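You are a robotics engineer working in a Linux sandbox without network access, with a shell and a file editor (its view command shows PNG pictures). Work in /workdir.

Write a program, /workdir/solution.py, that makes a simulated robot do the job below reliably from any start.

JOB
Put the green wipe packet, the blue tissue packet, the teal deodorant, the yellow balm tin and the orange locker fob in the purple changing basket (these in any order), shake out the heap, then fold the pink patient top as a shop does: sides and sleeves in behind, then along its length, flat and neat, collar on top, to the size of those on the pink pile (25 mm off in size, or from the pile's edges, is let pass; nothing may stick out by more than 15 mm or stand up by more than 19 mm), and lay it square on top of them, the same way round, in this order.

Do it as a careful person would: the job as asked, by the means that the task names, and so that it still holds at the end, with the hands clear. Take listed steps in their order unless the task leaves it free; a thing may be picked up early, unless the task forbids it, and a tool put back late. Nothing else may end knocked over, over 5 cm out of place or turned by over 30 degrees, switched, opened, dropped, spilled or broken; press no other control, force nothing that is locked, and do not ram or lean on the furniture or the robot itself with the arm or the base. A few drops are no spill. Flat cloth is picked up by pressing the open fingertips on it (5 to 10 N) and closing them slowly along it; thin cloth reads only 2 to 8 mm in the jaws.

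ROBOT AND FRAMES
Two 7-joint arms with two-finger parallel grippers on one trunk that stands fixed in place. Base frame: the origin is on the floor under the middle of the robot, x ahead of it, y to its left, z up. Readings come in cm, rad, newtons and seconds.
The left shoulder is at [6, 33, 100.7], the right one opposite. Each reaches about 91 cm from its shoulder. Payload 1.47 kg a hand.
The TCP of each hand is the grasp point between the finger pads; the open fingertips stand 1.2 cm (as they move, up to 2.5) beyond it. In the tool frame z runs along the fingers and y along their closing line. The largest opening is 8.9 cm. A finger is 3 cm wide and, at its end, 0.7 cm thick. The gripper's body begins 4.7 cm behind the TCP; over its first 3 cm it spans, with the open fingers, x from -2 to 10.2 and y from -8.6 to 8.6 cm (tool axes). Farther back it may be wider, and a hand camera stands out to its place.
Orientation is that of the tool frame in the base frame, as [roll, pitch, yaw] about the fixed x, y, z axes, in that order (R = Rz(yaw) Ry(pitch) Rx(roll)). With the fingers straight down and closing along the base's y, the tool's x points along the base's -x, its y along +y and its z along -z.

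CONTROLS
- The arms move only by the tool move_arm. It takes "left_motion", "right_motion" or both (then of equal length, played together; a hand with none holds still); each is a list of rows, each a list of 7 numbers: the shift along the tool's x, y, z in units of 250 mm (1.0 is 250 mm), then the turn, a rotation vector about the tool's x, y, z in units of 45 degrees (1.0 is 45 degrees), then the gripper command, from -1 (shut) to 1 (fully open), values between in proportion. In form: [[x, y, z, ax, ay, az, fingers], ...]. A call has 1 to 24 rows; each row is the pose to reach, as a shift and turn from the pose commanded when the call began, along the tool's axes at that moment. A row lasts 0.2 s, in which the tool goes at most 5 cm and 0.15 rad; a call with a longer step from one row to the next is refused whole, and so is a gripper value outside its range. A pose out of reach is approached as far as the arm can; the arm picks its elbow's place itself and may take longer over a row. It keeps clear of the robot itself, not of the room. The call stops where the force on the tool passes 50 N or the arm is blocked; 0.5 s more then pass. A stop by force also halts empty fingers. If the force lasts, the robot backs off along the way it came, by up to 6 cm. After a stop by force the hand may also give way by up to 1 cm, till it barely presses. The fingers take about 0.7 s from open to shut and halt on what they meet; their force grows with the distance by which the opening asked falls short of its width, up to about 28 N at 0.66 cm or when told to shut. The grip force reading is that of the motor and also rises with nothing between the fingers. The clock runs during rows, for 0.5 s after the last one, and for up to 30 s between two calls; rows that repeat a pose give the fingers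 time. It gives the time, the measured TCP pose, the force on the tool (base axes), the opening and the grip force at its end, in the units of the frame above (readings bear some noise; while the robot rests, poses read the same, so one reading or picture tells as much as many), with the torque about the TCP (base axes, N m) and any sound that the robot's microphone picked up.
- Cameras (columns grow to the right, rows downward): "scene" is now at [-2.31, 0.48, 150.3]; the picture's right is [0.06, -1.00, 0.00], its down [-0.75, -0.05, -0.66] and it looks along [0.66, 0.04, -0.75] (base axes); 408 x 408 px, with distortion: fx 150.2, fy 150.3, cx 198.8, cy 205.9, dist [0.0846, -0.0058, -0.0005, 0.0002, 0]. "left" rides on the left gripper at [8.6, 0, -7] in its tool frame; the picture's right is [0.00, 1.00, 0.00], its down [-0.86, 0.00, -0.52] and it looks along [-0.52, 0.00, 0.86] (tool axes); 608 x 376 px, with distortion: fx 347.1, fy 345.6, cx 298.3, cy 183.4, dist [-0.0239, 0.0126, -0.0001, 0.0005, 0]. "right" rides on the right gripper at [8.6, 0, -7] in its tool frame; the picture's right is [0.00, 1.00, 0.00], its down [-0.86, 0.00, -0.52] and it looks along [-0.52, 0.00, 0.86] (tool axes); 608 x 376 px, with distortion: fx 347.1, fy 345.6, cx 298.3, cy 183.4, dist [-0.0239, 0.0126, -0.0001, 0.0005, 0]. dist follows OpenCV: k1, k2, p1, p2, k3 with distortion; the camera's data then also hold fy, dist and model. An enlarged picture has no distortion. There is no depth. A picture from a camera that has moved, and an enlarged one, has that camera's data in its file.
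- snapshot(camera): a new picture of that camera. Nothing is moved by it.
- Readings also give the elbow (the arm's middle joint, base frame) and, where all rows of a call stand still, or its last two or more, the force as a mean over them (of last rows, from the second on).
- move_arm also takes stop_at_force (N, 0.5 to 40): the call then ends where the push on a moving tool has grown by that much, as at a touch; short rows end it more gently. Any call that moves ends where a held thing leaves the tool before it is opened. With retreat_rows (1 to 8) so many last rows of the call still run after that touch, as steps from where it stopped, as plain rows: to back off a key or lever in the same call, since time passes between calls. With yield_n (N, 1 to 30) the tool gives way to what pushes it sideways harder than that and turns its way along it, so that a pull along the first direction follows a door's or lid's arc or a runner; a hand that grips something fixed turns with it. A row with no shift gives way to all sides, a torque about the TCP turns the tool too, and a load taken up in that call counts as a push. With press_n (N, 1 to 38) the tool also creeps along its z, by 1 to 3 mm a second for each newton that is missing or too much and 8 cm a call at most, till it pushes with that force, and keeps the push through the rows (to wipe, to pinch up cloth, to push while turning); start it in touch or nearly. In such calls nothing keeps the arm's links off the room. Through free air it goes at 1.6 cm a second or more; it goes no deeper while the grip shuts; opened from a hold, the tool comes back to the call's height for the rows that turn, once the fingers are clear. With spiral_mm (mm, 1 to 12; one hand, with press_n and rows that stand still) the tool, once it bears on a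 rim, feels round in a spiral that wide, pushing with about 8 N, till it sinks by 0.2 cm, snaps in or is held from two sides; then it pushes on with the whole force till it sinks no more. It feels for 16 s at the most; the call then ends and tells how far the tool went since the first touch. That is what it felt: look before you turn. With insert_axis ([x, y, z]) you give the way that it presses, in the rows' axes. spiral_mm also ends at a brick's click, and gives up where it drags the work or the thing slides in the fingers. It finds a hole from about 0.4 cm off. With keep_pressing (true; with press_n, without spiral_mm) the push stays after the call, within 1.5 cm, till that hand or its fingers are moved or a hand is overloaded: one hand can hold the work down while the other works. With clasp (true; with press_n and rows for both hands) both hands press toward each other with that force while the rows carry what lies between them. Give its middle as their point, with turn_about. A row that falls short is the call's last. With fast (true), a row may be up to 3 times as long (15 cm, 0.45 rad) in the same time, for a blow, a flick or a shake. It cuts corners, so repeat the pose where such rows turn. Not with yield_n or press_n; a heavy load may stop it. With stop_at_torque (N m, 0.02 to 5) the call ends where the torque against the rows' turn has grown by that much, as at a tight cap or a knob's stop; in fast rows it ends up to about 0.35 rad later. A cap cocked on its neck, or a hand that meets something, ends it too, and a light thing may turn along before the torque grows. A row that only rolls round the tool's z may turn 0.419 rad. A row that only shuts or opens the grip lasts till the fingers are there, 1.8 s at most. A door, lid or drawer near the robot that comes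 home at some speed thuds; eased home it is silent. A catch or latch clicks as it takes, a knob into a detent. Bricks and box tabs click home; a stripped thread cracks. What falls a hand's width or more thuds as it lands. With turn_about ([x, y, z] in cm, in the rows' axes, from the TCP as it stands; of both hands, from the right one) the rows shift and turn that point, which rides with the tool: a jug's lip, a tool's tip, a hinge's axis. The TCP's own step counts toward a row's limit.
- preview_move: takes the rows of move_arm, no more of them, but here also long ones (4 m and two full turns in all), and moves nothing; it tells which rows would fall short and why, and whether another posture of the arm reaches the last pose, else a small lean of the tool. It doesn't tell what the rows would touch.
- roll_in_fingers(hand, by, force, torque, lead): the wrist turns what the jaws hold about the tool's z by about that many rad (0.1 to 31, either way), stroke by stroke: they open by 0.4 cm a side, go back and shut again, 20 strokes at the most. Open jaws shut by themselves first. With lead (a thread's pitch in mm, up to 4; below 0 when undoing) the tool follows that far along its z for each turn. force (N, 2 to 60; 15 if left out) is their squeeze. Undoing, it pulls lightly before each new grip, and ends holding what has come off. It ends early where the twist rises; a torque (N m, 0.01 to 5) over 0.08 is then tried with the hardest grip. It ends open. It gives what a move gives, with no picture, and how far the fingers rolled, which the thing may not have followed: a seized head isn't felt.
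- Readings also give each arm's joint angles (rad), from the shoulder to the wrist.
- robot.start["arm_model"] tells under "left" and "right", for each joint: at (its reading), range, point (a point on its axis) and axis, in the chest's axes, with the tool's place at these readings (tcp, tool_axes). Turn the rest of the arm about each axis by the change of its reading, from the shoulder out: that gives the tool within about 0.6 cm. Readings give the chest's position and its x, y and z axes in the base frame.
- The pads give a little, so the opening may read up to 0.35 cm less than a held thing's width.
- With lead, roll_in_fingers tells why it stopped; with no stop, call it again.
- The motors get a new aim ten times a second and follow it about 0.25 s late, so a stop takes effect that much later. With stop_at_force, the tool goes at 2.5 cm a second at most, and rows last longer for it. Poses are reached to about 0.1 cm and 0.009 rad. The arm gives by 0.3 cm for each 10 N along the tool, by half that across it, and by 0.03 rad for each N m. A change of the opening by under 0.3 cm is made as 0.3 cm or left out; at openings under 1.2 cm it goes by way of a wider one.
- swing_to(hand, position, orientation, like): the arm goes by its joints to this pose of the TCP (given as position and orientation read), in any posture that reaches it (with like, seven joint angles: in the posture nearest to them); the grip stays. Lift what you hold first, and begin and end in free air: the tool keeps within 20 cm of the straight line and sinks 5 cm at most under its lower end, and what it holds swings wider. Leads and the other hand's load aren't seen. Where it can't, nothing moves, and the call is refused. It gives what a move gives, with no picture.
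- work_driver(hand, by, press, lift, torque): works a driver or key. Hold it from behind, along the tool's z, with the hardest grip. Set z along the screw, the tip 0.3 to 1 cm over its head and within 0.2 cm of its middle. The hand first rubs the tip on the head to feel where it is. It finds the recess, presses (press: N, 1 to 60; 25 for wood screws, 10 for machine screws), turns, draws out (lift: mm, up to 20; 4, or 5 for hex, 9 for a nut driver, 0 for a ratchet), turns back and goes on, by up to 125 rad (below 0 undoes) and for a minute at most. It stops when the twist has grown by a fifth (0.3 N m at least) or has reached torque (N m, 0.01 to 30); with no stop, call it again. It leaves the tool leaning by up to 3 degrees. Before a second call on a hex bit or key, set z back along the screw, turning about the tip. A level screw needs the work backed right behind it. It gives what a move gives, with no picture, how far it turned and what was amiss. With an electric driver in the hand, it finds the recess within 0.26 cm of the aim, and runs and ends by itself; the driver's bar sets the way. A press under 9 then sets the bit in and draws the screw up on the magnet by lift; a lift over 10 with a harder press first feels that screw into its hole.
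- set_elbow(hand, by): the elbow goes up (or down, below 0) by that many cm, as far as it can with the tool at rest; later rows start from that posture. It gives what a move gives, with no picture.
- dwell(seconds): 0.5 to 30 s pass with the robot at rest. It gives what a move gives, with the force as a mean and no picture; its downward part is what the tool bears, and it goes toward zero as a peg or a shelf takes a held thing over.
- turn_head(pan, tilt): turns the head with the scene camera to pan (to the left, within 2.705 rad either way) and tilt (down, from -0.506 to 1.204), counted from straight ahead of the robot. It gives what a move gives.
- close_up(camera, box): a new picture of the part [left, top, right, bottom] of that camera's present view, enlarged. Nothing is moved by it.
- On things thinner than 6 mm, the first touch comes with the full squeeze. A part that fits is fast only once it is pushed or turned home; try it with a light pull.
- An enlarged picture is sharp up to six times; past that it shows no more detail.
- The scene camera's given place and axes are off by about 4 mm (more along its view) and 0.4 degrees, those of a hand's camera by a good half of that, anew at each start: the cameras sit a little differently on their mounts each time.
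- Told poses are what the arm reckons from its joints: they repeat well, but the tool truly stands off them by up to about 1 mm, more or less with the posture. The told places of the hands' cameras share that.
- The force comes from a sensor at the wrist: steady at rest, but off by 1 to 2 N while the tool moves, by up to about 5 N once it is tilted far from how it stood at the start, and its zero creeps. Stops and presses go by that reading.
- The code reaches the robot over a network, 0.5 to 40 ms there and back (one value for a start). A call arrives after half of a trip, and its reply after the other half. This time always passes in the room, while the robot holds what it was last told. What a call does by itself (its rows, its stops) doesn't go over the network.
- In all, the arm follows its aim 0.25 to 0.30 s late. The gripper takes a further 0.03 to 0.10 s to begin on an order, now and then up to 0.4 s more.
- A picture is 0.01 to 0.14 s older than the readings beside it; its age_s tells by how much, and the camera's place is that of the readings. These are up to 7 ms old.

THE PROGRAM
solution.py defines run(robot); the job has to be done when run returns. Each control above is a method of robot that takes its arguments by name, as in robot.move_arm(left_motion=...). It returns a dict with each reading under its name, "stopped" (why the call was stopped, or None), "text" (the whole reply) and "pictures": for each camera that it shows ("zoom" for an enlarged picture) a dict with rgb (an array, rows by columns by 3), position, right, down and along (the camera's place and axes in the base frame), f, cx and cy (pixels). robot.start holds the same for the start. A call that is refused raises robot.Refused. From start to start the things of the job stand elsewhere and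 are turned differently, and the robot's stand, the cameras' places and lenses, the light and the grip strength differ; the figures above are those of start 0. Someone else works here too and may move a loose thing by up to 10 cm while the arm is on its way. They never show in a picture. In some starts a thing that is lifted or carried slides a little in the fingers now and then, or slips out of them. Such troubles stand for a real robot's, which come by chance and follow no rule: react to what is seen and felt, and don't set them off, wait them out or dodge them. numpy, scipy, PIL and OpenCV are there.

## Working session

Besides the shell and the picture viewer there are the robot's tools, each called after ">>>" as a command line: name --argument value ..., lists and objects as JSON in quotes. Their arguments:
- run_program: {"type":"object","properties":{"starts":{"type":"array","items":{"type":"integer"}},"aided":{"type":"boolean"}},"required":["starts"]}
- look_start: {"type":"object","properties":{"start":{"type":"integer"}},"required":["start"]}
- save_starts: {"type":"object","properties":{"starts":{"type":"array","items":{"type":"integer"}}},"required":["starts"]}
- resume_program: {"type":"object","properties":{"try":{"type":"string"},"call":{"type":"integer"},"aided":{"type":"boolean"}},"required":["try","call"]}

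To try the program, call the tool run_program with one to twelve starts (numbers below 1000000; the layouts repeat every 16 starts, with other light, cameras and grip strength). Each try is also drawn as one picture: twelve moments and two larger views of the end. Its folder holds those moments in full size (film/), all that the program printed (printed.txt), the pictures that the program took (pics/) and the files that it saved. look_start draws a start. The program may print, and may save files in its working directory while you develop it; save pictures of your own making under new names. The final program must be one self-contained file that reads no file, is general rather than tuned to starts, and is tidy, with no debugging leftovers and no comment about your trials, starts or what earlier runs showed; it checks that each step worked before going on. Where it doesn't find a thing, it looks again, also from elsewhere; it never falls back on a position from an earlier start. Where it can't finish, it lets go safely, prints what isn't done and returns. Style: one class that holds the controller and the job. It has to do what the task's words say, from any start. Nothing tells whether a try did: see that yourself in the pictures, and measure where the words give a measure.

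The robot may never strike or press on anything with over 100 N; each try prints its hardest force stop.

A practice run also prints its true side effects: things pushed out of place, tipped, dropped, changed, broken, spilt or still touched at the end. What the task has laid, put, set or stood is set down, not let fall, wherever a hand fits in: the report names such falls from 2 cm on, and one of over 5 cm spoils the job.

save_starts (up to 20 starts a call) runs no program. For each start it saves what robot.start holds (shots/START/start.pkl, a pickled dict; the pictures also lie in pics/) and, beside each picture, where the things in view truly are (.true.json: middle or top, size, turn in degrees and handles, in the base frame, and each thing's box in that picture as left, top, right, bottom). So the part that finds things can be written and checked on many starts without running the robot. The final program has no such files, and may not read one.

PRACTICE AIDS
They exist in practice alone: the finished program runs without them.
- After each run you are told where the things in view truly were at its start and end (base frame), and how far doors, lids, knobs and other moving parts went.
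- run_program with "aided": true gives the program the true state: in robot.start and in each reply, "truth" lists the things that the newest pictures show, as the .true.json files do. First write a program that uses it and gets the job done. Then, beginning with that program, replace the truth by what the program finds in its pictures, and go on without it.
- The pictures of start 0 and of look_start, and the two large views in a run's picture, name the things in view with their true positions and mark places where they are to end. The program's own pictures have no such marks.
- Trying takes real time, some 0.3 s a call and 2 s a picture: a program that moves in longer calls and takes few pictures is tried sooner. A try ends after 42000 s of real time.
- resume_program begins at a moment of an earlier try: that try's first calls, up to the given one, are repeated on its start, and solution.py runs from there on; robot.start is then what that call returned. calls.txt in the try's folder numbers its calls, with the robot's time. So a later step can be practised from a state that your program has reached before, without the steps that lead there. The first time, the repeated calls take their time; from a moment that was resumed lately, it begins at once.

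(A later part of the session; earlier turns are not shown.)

```bash
cd /workdir; ls src dev; wc -l src/*; cat src/constants.txt; cat src/p3*
```

```text
dev:
_state.py
all.py
base.py
bk.py
build.py
chain.py
cl.py
cl2.py
cloth1.py
cls.py
col.py
dbg.py
dry.py
e1.py
e2.py
e3.py
e4.py
e5.py
e6.py
fake.py
fl3.py
fl4.py
g1.py
gaps.py
ghost.py
hangv.py
hemv.py
holdbig.py
holds.py
idx.py
kin.py
last.sh
lay.py
lib0.py
lv.py
mk.sh
mkstate.py
mont.py
neck2.py
neck3.py
neck4.py
necks.py
nv.py
off.py
optfling.py
optfling2.py
optfling3.py
optswing.py
optswing2.py
optswing3.py
prev.py
prof.py
pv.py
r1.py
seq.py
sleevev.py
src016
src020
src025
src026
src027
stage.py
stereo.py
sw3.py
sw4.py
times.py
tips.py
tipv.py
top.py
top2.py
trailv.py
turnv.py
util.py
views.py
x1.py
x2.py
x3.py

src:
constants.txt
p0.py
p1.py
p2.py
p3.py
p4.py
p5.py
   11 src/constants.txt
  193 src/p0.py
  191 src/p1.py
  128 src/p2.py
  249 src/p3.py
  219 src/p4.py
   44 src/p5.py
 1035 total
LENGTH, WIDTH = 36.0, 27.6  # of a folded top
BODY, STRIP = 46.5, 26.0  # its width spread out, and with the sides in; lifting it widens that a little
PATIENCE = 1250  # seconds after which nothing is begun anew
COLLAR = (0, 4, 6.3, 7.6, 9.2, 12), (0, 0.35, 1.0, 1.8, 0.35, -0.8)  # its outline, outward from the middle
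FINGER = 2.5  # how far the shut fingertips stand beyond the grasp point
AHEAD, LEFT = np.array([1.0, 0.0]), np.array([0.0, 1.0])
# Rows of (x, z) that throw the top out ahead by its hem, and of (distance past the pile's near edge, height over
# the pile) that swing it out over the pile once it is folded.
FLING = [(62, 139), (74, 139), (62, 138), (53, 137), (52, 137), (53, 139), (65, 134), (76, 128), (75, 139), (80, 130),
         (83, 117), (81, 104), (72, 96), (63, 86)]
SWING = [(4, 40), (-7, 40), (-13, 37), (-1, 36), (12, 34), (17, 39), (17, 27), (16, 15)]

    # ---- Handling cloth

    def tip(self, hand):
        point, turn = self.aim[hand]
        return point + FINGER * turn[:, 2]

    def middle(self):
        return (self.tip("left") + self.tip("right")) / 2

    def span(self):
        return np.linalg.norm(self.tip("left") - self.tip("right"))

    def holds(self, hand):
        return self.jaws[hand] == 0 and self.opening(hand) > 0.08

    def check(self, *hands):
        if not all(map(self.holds, hands)):
            raise RuntimeError("the top is not in the fingers")

    def tray_edge(self, x):
        """How far to the left the pile's tray comes, that far ahead."""
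        middle, angle = self.pile[:2]
        return middle[1] + 15.5 / np.cos(angle) + (x - middle[0]) * np.tan(angle)

    def pinch(self, gape=6.0, **grips):
        """Presses open fingertips on the cloth and closes them along it; a grip is (point under it, orientation)."""
        poses = {}
        for hand, (point, turn) in grips.items():
            poses[hand] = point + 0.9 * UP - 2.3 * turn[:, 2] + 1.5 * np.clip(4 * turn[2, 0], -1, 1) * turn[:, 0], turn
        if self.go({hand: (point - 3 * axes[:, 2] + 4 * UP, axes, gape) for hand, (point, axes) in poses.items()}, poses):
            down = -sum(turn[2] for _, turn in poses.values())
            self.play({hand: [(*pose, jaws) for jaws in (gape, *np.linspace(gape, 1.5, 7), 0)] for hand, pose in poses.items()},
                      press_n=7, insert_axis=(down / np.linalg.norm(down)).tolist())
            self.go(self.shifted(1.5 * UP, *poses))
        print('pinch', {hand: (grips[hand][0].round(1).tolist(), self.opening(hand)) for hand in grips})  #D

    def letting_go(self, *hands, jaws=4.0, back=7.0):
        """Legs that open the fingers and draw them back."""
        return ({hand: (self.place(hand), None, jaws) for hand in hands},
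                {hand: (self.place(hand) - back * self.aim[hand][1][:, 2] + 2 * UP, None) for hand in hands})

    def aside(self, *hands):
        """A leg that takes empty hands out of the head's view, ready to come back."""
        return {hand: self.at(hand, (52, self.tray_edge(70) + 22 + 40 * SIDE[hand], 104), 6.0, least=10)[hand] for hand in hands}

    def pinch_tips(self, inset, **tips):
        """Pinches the parts of the cloth that stick out farthest; a tip is (the way it points, about where, how near)."""
        for attempt in range(3):
            ys = [near[1] for _, near, _ in tips.values()]
            spots = self.spread((50.5, 96), (min(ys) - 24, max(ys) + 24))
            spots = spots[~self.within(spots, self.pile, LENGTH + 10, WIDTH + 9) & ~self.within(spots, self.basket, 22, 27)]
            points = {}
            for hand, (way, near, within) in tips.items():
                own = spots[np.linalg.norm(spots - SHOULDER[hand][:2], axis=1) < 84]
                if len(own) < 100:
                    raise RuntimeError("the top lies out of reach")
                reach = own @ self.way(way)[:2] - 3 * np.maximum(np.linalg.norm(own - near, axis=1) - within, 0)
                end = own[np.argmin(np.linalg.norm(own - own[reach > reach.max() - 0.6].mean(0), axis=1))]
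                points[hand] = np.append(own[np.linalg.norm(own - end, axis=1) < inset + 2 * attempt].mean(0), TABLE)
                print('tip', hand, near, end)  #D
            lean = max(self.lean(hand, point + 3 * UP, 10, 61) for hand, point in points.items())
            self.pinch(**{hand: (point, self.tool(self.bearing(hand, point), lean)) for hand, point in points.items()})
            tips = {hand: tip for hand, tip in tips.items() if not self.holds(hand)}
            if not tips:
                return
            self.go(*self.letting_go(*tips), self.aside(*tips))
            self.straighten(*tips, beyond=0.4)
        raise RuntimeError("the top could not be pinched")

    def shake(self, *hands, rest=7):
        lifts = [-7, 0] * 3 + [0] * rest
        self.play({hand: [(self.place(hand) + lift * UP, self.aim[hand][1], 0.0) for lift in lifts] for hand in hands}, fast=True)
        self.check(*hands)

    def hanging(self, *hands):
        """The top's outline as it hangs, from right to left: each y and how far it hangs below the fingertips there."""
        tips = np.array([self.tip(hand) for hand in hands])
        x, _, z = tips.mean(0)
        y, drop = np.meshgrid(np.arange(tips[:, 1].min() - 20, tips[:, 1].max() + 20, 0.5), np.arange(0, z - TABLE + 4, 0.5), indexing="ij")
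        grid = np.dstack([np.full_like(y, x), y, z - drop])
        depths = (self.cloth(self.zoom(grid[::10, ::10]), grid) * drop).max(1)
        print('outline', hands, round(self.span(), 1), depths[2::6].round().astype(int))  #D
        return y[:, 0], depths

    def apart(self, span, x, y, z, least=30):
        """A leg that holds the hands side by side."""
        return {hand: self.at(hand, (x, y + side * span / 2, z), least=least)[hand] for hand, side in SIDE.items()}

    def part(self, by):
        """Moves the hands, which stand side by side, that much farther apart."""
        self.go({hand: (self.place(hand) + (0, side * by / 2, 0), None) for hand, side in SIDE.items()})
        self.check(*SIDE)

    def stretch(self, most, step, pull):
        """Parts the hands until the cloth between them is taut, with about that pull."""
        slack = self.force("right")[1] - self.force("left")[1]
        while self.span() < most:
            self.part(step)
            felt = (self.force("right")[1] - self.force("left")[1] - slack) / 2
            print('stretch', round(self.span(), 1), round(felt, 1))  #D
            if felt > 1.1:
                if abs(pull - felt) > 0.5:
                    self.part(np.clip((pull - felt) / 1.3, -0.8 * step, 1.0))
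                return

    # ---- Shaking the heap out

    def hang(self, hand):
        """Lifts the top by one hand, the other letting go, shakes it and gives its length."""
        other, side = OTHER[hand], SIDE[hand]
        y = 12 if hand == "right" else self.tray_edge(70) + 15
        if self.holds(other):
            self.go({**self.at(hand, (70, y + 8 * side, 118), least=30), **self.at(other, (74, y - 22 * side, 108), least=30)})
            self.grip(**{other: WIDE})
        else:
            self.go(self.at(hand, (70, y, 110), least=30))
        self.go({**self.at(hand, (63, y, 149)), **self.parked(other)})
        self.straighten(other)
        self.shake(hand)
        return self.hanging(hand)[1].max()

    def hand_over(self, hand, length):
        """Trails the lowest tip on the table and pinches it with the other hand."""
        heading = 37 if hand == "left" else -45
        start = np.array([66.5, self.place(hand)[1], min(TABLE + length + 2, 149)])
        self.go(self.at(hand, start, limit=63), self.at(hand, start + 21 * self.way(heading) - 18 * UP, limit=63), step=3.5)
        self.check(hand)
        self.pinch_tips(4, **{OTHER[hand]: (heading + 180, (start + 3 * self.way(heading))[:2], 14)})

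    def take_heap(self):
        """Gets some part of the top into one hand, unless one holds it already; tells which."""
        hand = max(SIDE, key=self.holds)
        free = [OTHER[hand]] if self.holds(hand) else list(SIDE)
        self.go(*self.letting_go(*free), self.parked(*free))
        self.straighten(*free, beyond=0.3)
        if self.holds(hand):
            return hand
        try:
            middle = self.spread((48, 112), (-50, 75), pitch=0.4).mean(0)
        except RuntimeError:
            middle = self.pile[0]
        if self.within(middle, self.pile, LENGTH + 16, WIDTH + 16):
            return self.take_from_pile()
        hand = "left" if middle[1] > self.pile[0][1] + 20 else "right"
        self.pinch_tips(4, **{hand: (180 - 37 * SIDE[hand], middle, 18)})
        return hand

    def take_from_pile(self):
        """Pinches what lies loose on the pile and draws it off over the table."""
        for offset in ((-12, 8), (0, 0), (-12, -8), (10, 0)):
            point = self.on_pile((*offset, PILE_TOP))
            self.pinch(right=(point, self.outward("right", point + 3 * UP, 10, 61)))
            if self.holds("right"):
                self.go(self.shifted(30 * UP, "right"))
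                return "right"
            self.go(*self.letting_go("right"))
        raise RuntimeError("the top is nowhere within reach")

    def hold_up(self, span):
        """Holds the top up taut between the hands, shakes it and gives its outline."""
        y = self.tray_edge(60) + 26
        self.go(self.apart(min(span, max(self.span(), 30)), 70, y, 112), self.apart(span, 62, y, 142, least=60))
        self.stretch(82, 2.8, 0.8)
        self.shake(*SIDE)
        return self.hanging(*SIDE)

    def take_sleeve(self, ys, depths):
        """Moves the hand beside which a sleeve hangs to the tip of that sleeve; tells which hand that was, if any."""
        offsets, span = ys - self.middle()[1], self.span()
        steps = (depths[:-8] - depths[8:]) * np.sign(offsets[4:-4])  # the sleeve makes a step in the outline
        print('notch', span, steps.max())  #D
        if span < 53 or steps.max() < 11:
            return None
        side = np.sign(offsets[steps.argmax() + 4])
        mover, keeper = ("left", "right") if side > 0 else ("right", "left")
        best = np.argmax((depths + 0.8 * side * offsets) * (depths > 15))
        goal = np.array([70, self.tray_edge(70) + 24 + 0.35 * offsets[best]])
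        beyond = max(span / 2 - side * offsets[best], 0)
        tilt = min(3 * (depths.max() - depths[best]), 32)  # keeps the rest of the top up while the sleeve comes down
        y, z, gap = goal[1] + side * beyond, TABLE + depths[best] + 3, span - tilt / 3 - 4
        low, inward = max(z - 17, 89), y - 0.55 * side * beyond
        paths = {mover: ((66, y, z), (84, y, low), (87, inward, 82)),
                 keeper: ((66 + tilt / 3, y - side * gap, z + tilt), (84, y - side * gap, low + tilt / 2),
                          (84, inward - side * (span - 16), 90))}
        self.go(*[{hand: self.at(hand, path[leg], least=30)[hand] for hand, path in paths.items()} for leg in range(3)], step=3.5)
        self.go(*self.letting_go(mover), self.aside(mover))
        self.check(keeper)
        self.straighten(mover)
        self.pinch_tips(4, **{mover: (180 - 25 * side, goal, 11)})
        return mover

    def flip(self, ys, depths):
        """Lays the hanging top down and takes it by the two corners of its lower end; gives a safe span."""
        y, z = self.tray_edge(70) + 27, TABLE + depths.max() + 3
        span, above = self.place("left")[1] - self.place("right")[1], y + self.middle()[1] - ys[depths > depths.max() - 9].mean()
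        self.go(self.apart(span - 1.5, 66, above, z), self.apart(span - 4, 84, above, z - 17), self.apart(44, 85, y, 86), step=3.5)
        self.go(*self.letting_go(*SIDE, jaws=6.0), self.apart(64, 62, y, 106, least=10))
        self.straighten(*SIDE, beyond=0.3)
        self.pinch_tips(5.5, **{hand: (180 - 45 * side, np.array([69, y + 20 * side]), 13) for hand, side in SIDE.items()})
        return self.span() - 3

    def hangs_open(self, depths, length, evenness):
        """Whether the top hangs at its full width and at least that length, with a lower edge that even."""
        width, low = np.sum(depths > depths.max() - 25) / 2, np.sum(depths > depths.max() - 9) / 2
        print('hold -', round(self.span(), 1), round(low / width, 2), width, depths.max())  #D
        return abs(width - BODY - 0.5) < 6.5 and depths.max() > length and low > evenness * width

    def take_hem(self):
        """Passes the top between the hands by its lowest tips: a diagonal, both sleeves, then both corners of the hem.

        Gives how far it then hangs below the fingers.
        """
        hand, loose = self.take_heap(), False
        while self.reply["time"] < PATIENCE:
            length = self.hang(hand)
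            self.hand_over(hand, length)
            hand, span = OTHER[hand], min(length - 12, 56)
            for moves in range(4 if loose and length > 58 else 0):
                outline = self.hold_up(span)
                if self.hangs_open(outline[1], 40, 0.9) and self.span() > 53:
                    _, depths = self.hold_up(self.flip(*outline))
                    if self.hangs_open(depths, 50, 0.62) and 32 < self.span() < 48:
                        return depths.max()
                    break
                mover = moves < 3 and self.take_sleeve(*outline)
                if not mover:
                    break
                hand, span = mover, 44
            loose = True
        raise RuntimeError("the hem's corners were not found")

    def lay_out(self, length):
        """Throws the top, which hangs that long, out flat on the table, neck ahead, and draws its hem to the near edge."""
        span, y = self.place("left")[1] - self.place("right")[1] - 0.5, self.tray_edge(60) + 25
        for lift in np.clip(length - np.array([55, 52, 50]), 0, 9):  # the collar must swing clear of the table
            legs = [self.apart(span, x, y, z + np.interp(z, (86, 130), (0, lift)), np.interp(z, (86, 132), (10, 62 + lift)))
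                    for x, z in FLING]
            self.go(legs[0], rest=2)
            self.straighten(*SIDE, beyond=0.5)
            self.go(*legs[1:], step=14.8)
            self.go(self.apart(span, 53, self.pile[0][1] + 15.8 + span / 2, 82, least=20), step=3)
            self.check(*SIDE)
            spots = self.spread((54, 128), (y - 39, y + 35), pitch=0.4)
            neck = np.percentile(spots[abs(spots[:, 1] - np.median(spots[:, 1])) < 12, 0], 99.5)
            print('laid out', neck, len(spots) * 0.16, [np.sum(abs(spots[:, 0] - x) < 2) * 0.04 for x in range(60, 112, 8)])  #D
            if neck > 105.5:
                return
        raise RuntimeError("the top does not lie flat")
```

```bash
cd /workdir; cat src/p0* src/p1*
```

```text
"""Tidies five toiletries into a basket, shakes out a top, folds it and lays it on its pile.

Lengths are in cm, in the robot's base frame.
"""
import cv2
import numpy as np
from scipy.optimize import least_squares
from scipy.spatial.transform import Rotation

TABLE, TRAY, PILE_TOP = 74.0, 74.4, 78.3
UP = np.array([0.0, 0.0, 1.0])
SIDE = {"left": 1, "right": -1}
OTHER = {"left": "right", "right": "left"}
SHOULDER = {"left": np.array([6.0, 33.0, 100.7]), "right": np.array([6.0, -33.0, 100.7])}
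WRIST = np.array([7.6, 0.0, 24.7])  # from the wrist to the grasp point, in the axes of an unrolled tool
PARK = {"left": (42, 58, 108), "right": (42, -52, 108)}
REACH = 87.0
WIDE = 8.9

# Colours: ranges of log(red / green) and log(blue / green), counted from those of the table.
COLOURS = {
    "teal": ((-3, -0.17), (-0.05, 0.33)),
    "green": ((-3, -0.15), (-3, -0.15)),
    "blue": ((-3, 0.1), (0.27, 3)),
    "yellow": ((0.1, 0.48), (-3, -0.35)),
    "orange": ((0.52, 3), (-3, -0.17)),
    "purple": ((0.25, 3), (0.48, 3)),
    "pink": ((0.33, 3), (-0.05, 0.42)),
}

# Name: its place in the basket, and the ways it can lie. Each gives the length (0 for an upright cylinder), width,
# foot and top of the coloured part, and the height at which to grip.
ITEMS = {
    "teal deodorant": ((-4.0, 5.8), [(0, 3.0, 0, 1.9, 5.1), (3.8, 3.0, 0.8, 2.2, 2.85)]),
    "green wipe packet": ((2.9, -4.4), [(7.0, 4.2, 0, 2.0, 2.75), (7.0, 2.0, 0, 4.2, 3.5)]),
    "blue tissue packet": ((2.9, 4.4), [(6.9, 4.45, 0, 2.2, 2.75), (6.9, 2.2, 0, 4.5, 3.5)]),
    "yellow balm tin": ((-4.0, -5.4), [(0, 3.6, 1.3, 2.2, 2.85)]),
    "orange locker fob": ((-4.0, -0.2), [(4.4, 2.95, 0.3, 1.4, 2.85), (4.4, 1.6, 0.3, 2.8, 3.0)]),
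}
#CONSTANTS


class Job:
    def __init__(self, robot):
        self.robot = robot
        self.reply = robot.start
        self.aim = {hand: self.pose(hand) for hand in SIDE}
        self.jaws = {hand: WIDE for hand in SIDE}
        self.table_tint = {}
        self.head_error = np.eye(3)
        self.scene = self.pile = self.basket = None
        self.fold, self.slant = {}, {}

    # ---- Moving

    def pose(self, hand):
        turn = Rotation.from_euler("xyz", self.reply[hand + "_orientation"]).as_matrix()
        return np.array(self.reply[hand + "_position"], float), turn

    def place(self, hand):
        return self.aim[hand][0]

    def opening(self, hand):
        return self.reply[hand + "_opening"]

    def force(self, hand):
        return np.array(self.reply[hand + "_contact_force"], float)

    @staticmethod
    def way(heading):
        return np.array([np.cos(np.radians(heading)), np.sin(np.radians(heading)), 0.0])

    @staticmethod
    def tool(heading, lean):
        """Fingers down, leaning toward the heading and closing across it (degrees)."""
        return Rotation.from_euler("ZYZ", [heading, 180 - lean, 180], degrees=True).as_matrix()

    @staticmethod
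    def bearing(hand, point):
        x, y = np.asarray(point[:2]) - SHOULDER[hand][:2]
        return np.degrees(np.arctan2(y, x))

    @staticmethod
    def wrist_distance(hand, point, turn):
        x, y, z = turn.T @ (point - SHOULDER[hand])
        return np.hypot(np.hypot(x, y) - WRIST[0], z - WRIST[2])

    @staticmethod
    def lean(hand, point, least=0.0, limit=62.0):
        """How far the tool must lean away from its shoulder for the wrist to stay within the limit."""
        leans = np.radians(np.arange(least, 111))
        offset = np.asarray(point, float) - SHOULDER[hand]
        spans = np.hypot(np.hypot(*offset[:2]) - WRIST[0] * np.cos(leans) - WRIST[2] * np.sin(leans),
                         offset[2] - WRIST[0] * np.sin(leans) + WRIST[2] * np.cos(leans))
        return np.degrees(leans[np.argmin(np.maximum(spans, limit))])

    def outward(self, hand, point, least=0.0, limit=62.0, ridge=None):
        """The tool leaning just enough to reach the point; with ridge, its pads lie along that compass direction."""
        turn = self.tool(self.bearing(hand, point), self.lean(hand, point, least, limit))
        if ridge is None:
            return turn
        across = np.cross(turn[:, 2], self.way(ridge))
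        across /= np.linalg.norm(across)
        return np.c_[np.cross(across, turn[:, 2]), across, turn[:, 2]]

    def play(self, paths, **options):
        """Plays rows of (position, orientation, opening) for one hand or both; tells if they all ran."""
        count = max(map(len, paths.values()))
        paths = {hand: rows + rows[-1:] * (count - len(rows)) for hand, rows in paths.items()}
        for first in range(0, count, 24):
            motions = {}
            for hand, rows in paths.items():
                origin, axes = self.aim[hand]
                motions[hand + "_motion"] = [
                    [*axes.T @ (point - origin) / 25, *Rotation.from_matrix(axes.T @ turn).as_rotvec() / (np.pi / 4),
                     float(np.clip(2 * jaws / WIDE - 1, -1, 1))] for point, turn, jaws in rows[first:first + 24]]
            self.reply = self.robot.move_arm(**motions, **options)
            there = not self.reply["stopped"]
            for hand, rows in paths.items():
                point, turn, self.jaws[hand] = rows[first:first + 24][-1]
                got = self.pose(hand)
                miss = max(np.linalg.norm(got[0] - point), 15 * Rotation.from_matrix(turn.T @ got[1]).magnitude())
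                self.aim[hand] = got if self.reply["stopped"] or "press_n" in options else (point, turn)
                if miss > 1.5:
                    self.aim[hand], there = got, False
            if not there:
                return False
        return True

    def go(self, *legs, step=4.8, rest=0, **options):
        """Moves through legs, each {hand: (position, orientation or None, opening if it changes)}."""
        hands = {hand for leg in legs for hand in leg}
        paths = {hand: [(*self.aim[hand], self.jaws[hand])] for hand in hands}
        for leg in legs:
            moves = {}
            for hand in hands:
                start, axes, jaws = paths[hand][-1]
                point, turn, jaws = (*leg.get(hand, (start, None)), jaws)[:3]
                swing = np.zeros(3) if turn is None else Rotation.from_matrix(axes.T @ turn).as_rotvec()
                moves[hand] = start, np.array(point, float) - start, axes, swing, jaws
            need = max(max(np.linalg.norm(m[1]) / step, np.linalg.norm(m[3]) * 33 / max(step, 4.8)) for m in moves.values())
            count = max(1, int(np.ceil(need)))
            for hand, (start, shift, axes, swing, jaws) in moves.items():
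                paths[hand] += [(start + shift * part, axes @ Rotation.from_rotvec(swing * part).as_matrix(), jaws)
                                for part in np.arange(1, count + 1) / count]
        if step > 4.9:
            options["fast"] = True
        return self.play({hand: rows[1:] + rows[-1:] * rest for hand, rows in paths.items()}, **options)

    def at(self, hand, point, *jaws, **style):
        """A leg that takes one hand to the point, or as near to it as the arm reaches."""
        offset = np.array(point, float) - SHOULDER[hand]
        offset[:2] *= min(np.sqrt(REACH ** 2 - offset[2] ** 2) / np.hypot(*offset[:2]), 1)
        point = SHOULDER[hand] + offset
        return {hand: (point, self.outward(hand, point, **style), *jaws)}

    def shifted(self, shift, *hands):
        """A leg that shifts the hands without turning them."""
        return {hand: (self.place(hand) + shift, None) for hand in hands}

    def parked(self, *hands):
        return {hand: self.at(hand, PARK[hand], WIDE, least=20)[hand] for hand in hands}

    def grip(self, **openings):
        return self.play({hand: [(*self.aim[hand], jaws)] for hand, jaws in openings.items()})

    def swing(self, hand, point, turn):
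        """Takes a hand to the pose by its joints, so that the elbow ends on top."""
        bearing = self.bearing(hand, point)
        roll = Rotation.from_matrix(self.tool(bearing, np.degrees(np.arccos(-turn[2, 2]))).T @ turn).as_rotvec()[2]
        like = [-SIDE[hand] * np.radians(bearing), -0.3, 0, 2.2, 0, 0.8, roll]
        angles = Rotation.from_matrix(turn).as_euler("xyz")
        self.reply = self.robot.swing_to(hand=hand, position=point.tolist(), orientation=angles.tolist(), like=like)
        self.aim[hand] = self.pose(hand)

    def straighten(self, *hands, beyond=0.8):
        """Brings elbows that have drifted aside back on top, where the arms reach farthest and move most freely."""
        for hand in hands:
            if abs(self.reply[hand + "_joint angles"][2]) > beyond:
                try:
                    if self.holds(hand):
                        self.reply = self.robot.set_elbow(hand=hand, by=20)
                    else:
                        self.swing(hand, *self.aim[hand])
                except self.robot.Refused:
                    print('refused to straighten', hand)  #D
                    continue

    def get_ready(self):
        for hand in SIDE:
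            self.swing(hand, *self.parked(hand)[hand][:2])
        self.reply = self.robot.turn_head(pan=0.15, tilt=0.6)
        self.scene = self.snapshot("scene")
    # ---- Seeing

    @staticmethod
    def project(picture, points):
        offset = np.asarray(points, float) - picture["position"]
        depth = np.maximum(offset @ picture["along"], 1e-3)
        x, y = np.clip(offset @ picture["right"] / depth, -3, 3), np.clip(offset @ picture["down"] / depth, -3, 3)
        k1, k2, p1, p2, k3 = picture["dist"]
        r2 = np.minimum(x * x + y * y, 5)
        scale = 1 + k1 * r2 + k2 * r2 ** 2 + k3 * r2 ** 3
        x, y = x * scale + 2 * p1 * x * y + p2 * (r2 + 2 * x * x), y * scale + p1 * (r2 + 2 * y * y) + 2 * p2 * x * y
        return np.stack([picture["f"] * x + picture["cx"], picture["fy"] * y + picture["cy"]], -1)

    @staticmethod
    def shadow(picture, points, height):
        """Where the lines of sight through the points meet the given height."""
        offset = np.asarray(points, float) - picture["position"]
        return (picture["position"] + offset * (height - picture["position"][2]) / np.minimum(offset[..., 2:], -1e-3))[..., :2]

    def develop(self, raw, camera):
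        picture = {key: np.array(raw[key], float) for key in ("position", "right", "down", "along", "f", "cx", "cy")}
        picture.update(camera=camera, fy=raw.get("fy") or raw["f"], dist=np.zeros(5) if raw.get("dist") is None else raw["dist"])
        if camera == "scene":
            for axis in ("right", "down", "along"):
                picture[axis] = self.head_error @ picture[axis]
        level = np.log(cv2.GaussianBlur(np.asarray(raw["rgb"], np.float32), (0, 0), 0.8) + 4)
        picture["tint"] = np.dstack([level[..., 0] - level[..., 1], level[..., 2] - level[..., 1], level[..., 1]])
        if camera not in self.table_tint:
            self.table_tint[camera] = 0
            tint = self.sample(picture, self.level_grid((50, 125), (-40, 65), TABLE, 1.0)).reshape(-1, 3)
            tint = tint[tint[:, 2] > 4.2]
            greenest = np.median(tint[tint[:, 0] < np.percentile(tint[:, 0], 35)], 0)
            self.table_tint[camera] = np.median(tint[abs(tint - greenest)[:, :2].max(1) < 0.08], 0)
        return picture

    def snapshot(self, camera):
        return self.develop(self.robot.snapshot(camera=camera)["pictures"][camera], camera)

    def zoom(self, points):
        """An enlarged picture from the head that takes in the points."""
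        pixels = self.project(self.scene, np.reshape(points, (-1, 3)))
        size = self.scene["tint"].shape[0]
        half = min(np.ptp(pixels, axis=0).max() / 2 + 2, size / 2)
        middle = np.clip((pixels.min(0) + pixels.max(0)) / 2, half, size - half)
        box = [int(value) for value in (*middle - half, *middle + half)]
        return self.develop(self.robot.close_up(camera="scene", box=box)["pictures"]["zoom"], "scene")

    def sample(self, picture, points):
        """Redness, blueness and brightness at the points, each counted from the table's own."""
        pixels = self.project(picture, points).astype(np.float32)
        tint = cv2.remap(picture["tint"], pixels, None, cv2.INTER_LINEAR, borderValue=(np.nan,) * 3)
        return tint - self.table_tint[picture["camera"]]

    def shows(self, picture, grid, colour):
        """Where the picture shows the colour at the grid's points."""
        tint = self.sample(picture, grid)
        mask = tint[..., 2] > -1.9
        for channel, (low, high) in enumerate(COLOURS[colour]):
            mask &= (tint[..., channel] > low) & (tint[..., channel] < high)
        return cv2.morphologyEx(mask.astype(np.uint8), cv2.MORPH_OPEN, np.ones((3, 3), np.uint8)) > 0

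    @staticmethod
    def level_grid(xs, ys, height, pitch):
        x, y = np.meshgrid(np.arange(*xs, pitch), np.arange(*ys, pitch), indexing="ij")
        return np.dstack([x, y, np.full_like(x, height)])

    @staticmethod
    def patches(mask, least=1, bridge=1):
        """The connected parts of a mask, the largest first; gaps of up to bridge cells don't part them."""
        grown = cv2.dilate(mask.astype(np.uint8), np.ones((bridge, bridge), np.uint8))
        labels = cv2.connectedComponents(grown)[1] * mask
        areas = np.bincount(labels.ravel())[1:]
        return [labels == label + 1 for label in np.argsort(-areas)[:6] if areas[label] >= least]

    @staticmethod
    def turned(angle):
        return np.array([[np.cos(angle), -np.sin(angle)], [np.sin(angle), np.cos(angle)]])

    @staticmethod
    def rim(length, width, height, rounding=0.0):
        """Points round a level rectangle with rounded corners; without a length, round a circle."""
        length, rounding = (length, rounding) if length else (width, width / 2)
        angles = (np.arange(24) + 0.5) * np.pi / 12
        ways = np.c_[np.cos(angles), np.sin(angles)]
        return np.c_[np.sign(ways) * [length / 2 - rounding, width / 2 - rounding] + ways * rounding, np.full(24, height)]

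    def fit_solid(self, picture, spots, solid):
        """The place, turn and misfit of a solid whose outline, cast on the table, goes round the spots."""
        angles = np.arange(72) * np.pi / 36
        ways = np.array([np.cos(angles), np.sin(angles)])
        hull = cv2.convexHull(spots[:, :2].astype(np.float32))[:, 0]
        seen = (hull @ ways).max(0)

        def misfit(pose):
            points = np.c_[solid[:, :2] @ self.turned(pose[2]).T + pose[:2], solid[:, 2]]
            return (self.shadow(picture, points, TABLE) @ ways).max(0) - seen

        fits = [least_squares(misfit, [*hull.mean(0), angle], loss="soft_l1", f_scale=0.15, max_nfev=25) for angle in (-0.7, 0.02, 0.7, 1.5)]
        best = min(fits, key=lambda fit: fit.cost)
        return best.x[:2], (best.x[2] + np.pi / 2) % np.pi - np.pi / 2, np.abs(best.fun).mean()

    def find(self, picture, colour, solids, region, pitch):
        """The best match in the region for one of the solids: (place, turn, misfit, which solid), or None."""
        grid = self.level_grid(*region, TABLE, pitch)
        least = min(np.prod(np.ptp(solid[:, :2], axis=0)) for solid in solids) / 6 / pitch ** 2
        fits = [(*self.fit_solid(picture, grid[patch], solid), which)
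                for patch in self.patches(self.shows(picture, grid, colour), least, bridge=7)[:3]
                for which, solid in enumerate(solids)]
        return min(fits, key=lambda fit: fit[2] * (1 + fit[3]), default=None)

    def find_basket(self, picture):
        solid = np.vstack([self.rim(14.8, 19.7, TABLE + 5, 1.0), self.rim(13.2, 18.2, TABLE, 1.0)])
        return self.find(picture, "purple", [solid], ((44, 105), (20, 92)), 0.2)

    def find_pile(self, picture):
        solid = np.vstack([self.rim(LENGTH - 3.2, WIDTH, height, 0.8) - (1.4, 0, 0) for height in (PILE_TOP - 0.4, TRAY + 1)]
                          + [(LENGTH / 2 - 0.3, side * 7.5, PILE_TOP - 0.4) for side in (-1, 1)])
        return self.find(picture, "pink", [solid], ((44, 112), (-62, 12)), 0.2)

    def find_item(self, picture, name):
        solids = [np.vstack([self.rim(length, width, TRAY + height, 0.2) for height in (foot, top)])
                  for length, width, foot, top, _ in ITEMS[name][1]]
        if "deodorant" in name:  # upright, its cap hides the half that is turned away
            solids[0] = solids[0][solids[0][:, 0] > 0]
        return self.find(picture, name.split()[0], solids, ((45, 100), (-20, 80)), 0.15)

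    def within(self, spots, thing, length, width):
        """Which spots lie in a rectangle of that size round the thing."""
        local = abs((spots - thing[0]) @ self.turned(thing[1]))
        return (local[..., 0] < length / 2) & (local[..., 1] < width / 2)

    def on_pile(self, points):
        """Points given from the middle of the pile along its length and width, in the base frame."""
        points = np.array(points, float)
        points[..., :2] = points[..., :2] @ self.turned(self.pile[1]).T + self.pile[0]
        return points

    def cloth(self, picture, grid):
        """Where the picture shows the top at the grid's points, leaving out what lines up with the pile."""
        mask = self.shows(picture, grid, "pink")
        for height in (TRAY + 0.5, PILE_TOP):
            mask &= ~self.within(self.shadow(picture, grid, height), self.pile, LENGTH + 4, WIDTH + 4)
        found = self.patches(mask, 200)
        if not found:
            raise RuntimeError("the top is not where it should be")
        return found[0]

    def spread(self, xs, ys, picture=None, pitch=0.25):
        """The spots in that part of the table which the top covers, as the picture or else the head shows them."""
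        grid = self.level_grid(xs, ys, TABLE + 0.6, pitch)
        return grid[self.cloth(picture or self.zoom(grid[::10, ::10]), grid)][:, :2]

    @staticmethod
    def edge(spots, origin, way):
        """Where a line from the origin along the way leaves the cloth."""
        offset = spots - origin
        reach = (offset @ way)[abs(offset @ [-way[1], way[0]]) < 1.0]
        if len(reach) < 50:
            raise RuntimeError("the top's edge is not where it should be")
        return origin + way * np.percentile(reach, 99.5)

    def find_neck(self, spots, guess, heading):
        """The middle of the neck's edge, the top's turn and the misfit, from the outline of the collar."""
        offsets, best = np.arange(-100, 101) * 0.3, (None, None, np.inf)
        for angle in np.radians(heading + np.arange(-24, 25, 2)):
            along, across = ((spots - guess) @ self.turned(angle)).T
            outline = np.full(len(offsets), -50.0)
            np.maximum.at(outline, np.clip(np.round(across / 0.3).astype(int) + 100, 0, 200), along)
            for middle in offsets[abs(offsets) < 13]:
                near = abs(offsets - middle) < 11
                for size in (1.0, 0.92, 0.84):
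                    rest = outline[near] - np.interp(abs(offsets[near] - middle) / size, *COLLAR)
                    misfit = np.minimum(abs(rest - np.median(rest)), 1.5).mean() / size
                    if misfit < best[2]:
                        best = guess + self.turned(angle) @ (np.median(rest), middle), angle, misfit
        return best

    def neckline(self, picture, neck, height):
        """How plainly the seam of the front's deep neckline shows below the neck, from 0 to 1."""
        local = self.level_grid((-13, 0), (-8, 8.1), height, 0.2)
        grid = np.dstack([local[..., :2] @ self.turned(neck[1]).T + neck[0], local[..., 2]])
        inside = cv2.erode(self.shows(picture, grid, "pink").astype(np.float32), np.ones((3, 3)))
        light = np.nan_to_num(self.sample(picture, grid)[..., 2]) * inside
        near, wide = (cv2.GaussianBlur(light, (0, 0), blur) / (cv2.GaussianBlur(inside, (0, 0), blur) + 1e-3) for blur in (1, 4))
        dark = (np.clip((wide - near) / 0.04, -1, 1) * inside)[15:44, 15:66]
        darkest = dark[:, 0]
        for column in range(1, 51):  # the darkest line that first falls and then rises
            steps = np.pad(darkest, 1, constant_values=-99) - 0.15
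            darkest = dark[:, column] + np.max([darkest, steps[2:] if column < 29 else darkest, steps[:-2] if column > 21 else darkest], 0)
        return darkest.max() / 51
```

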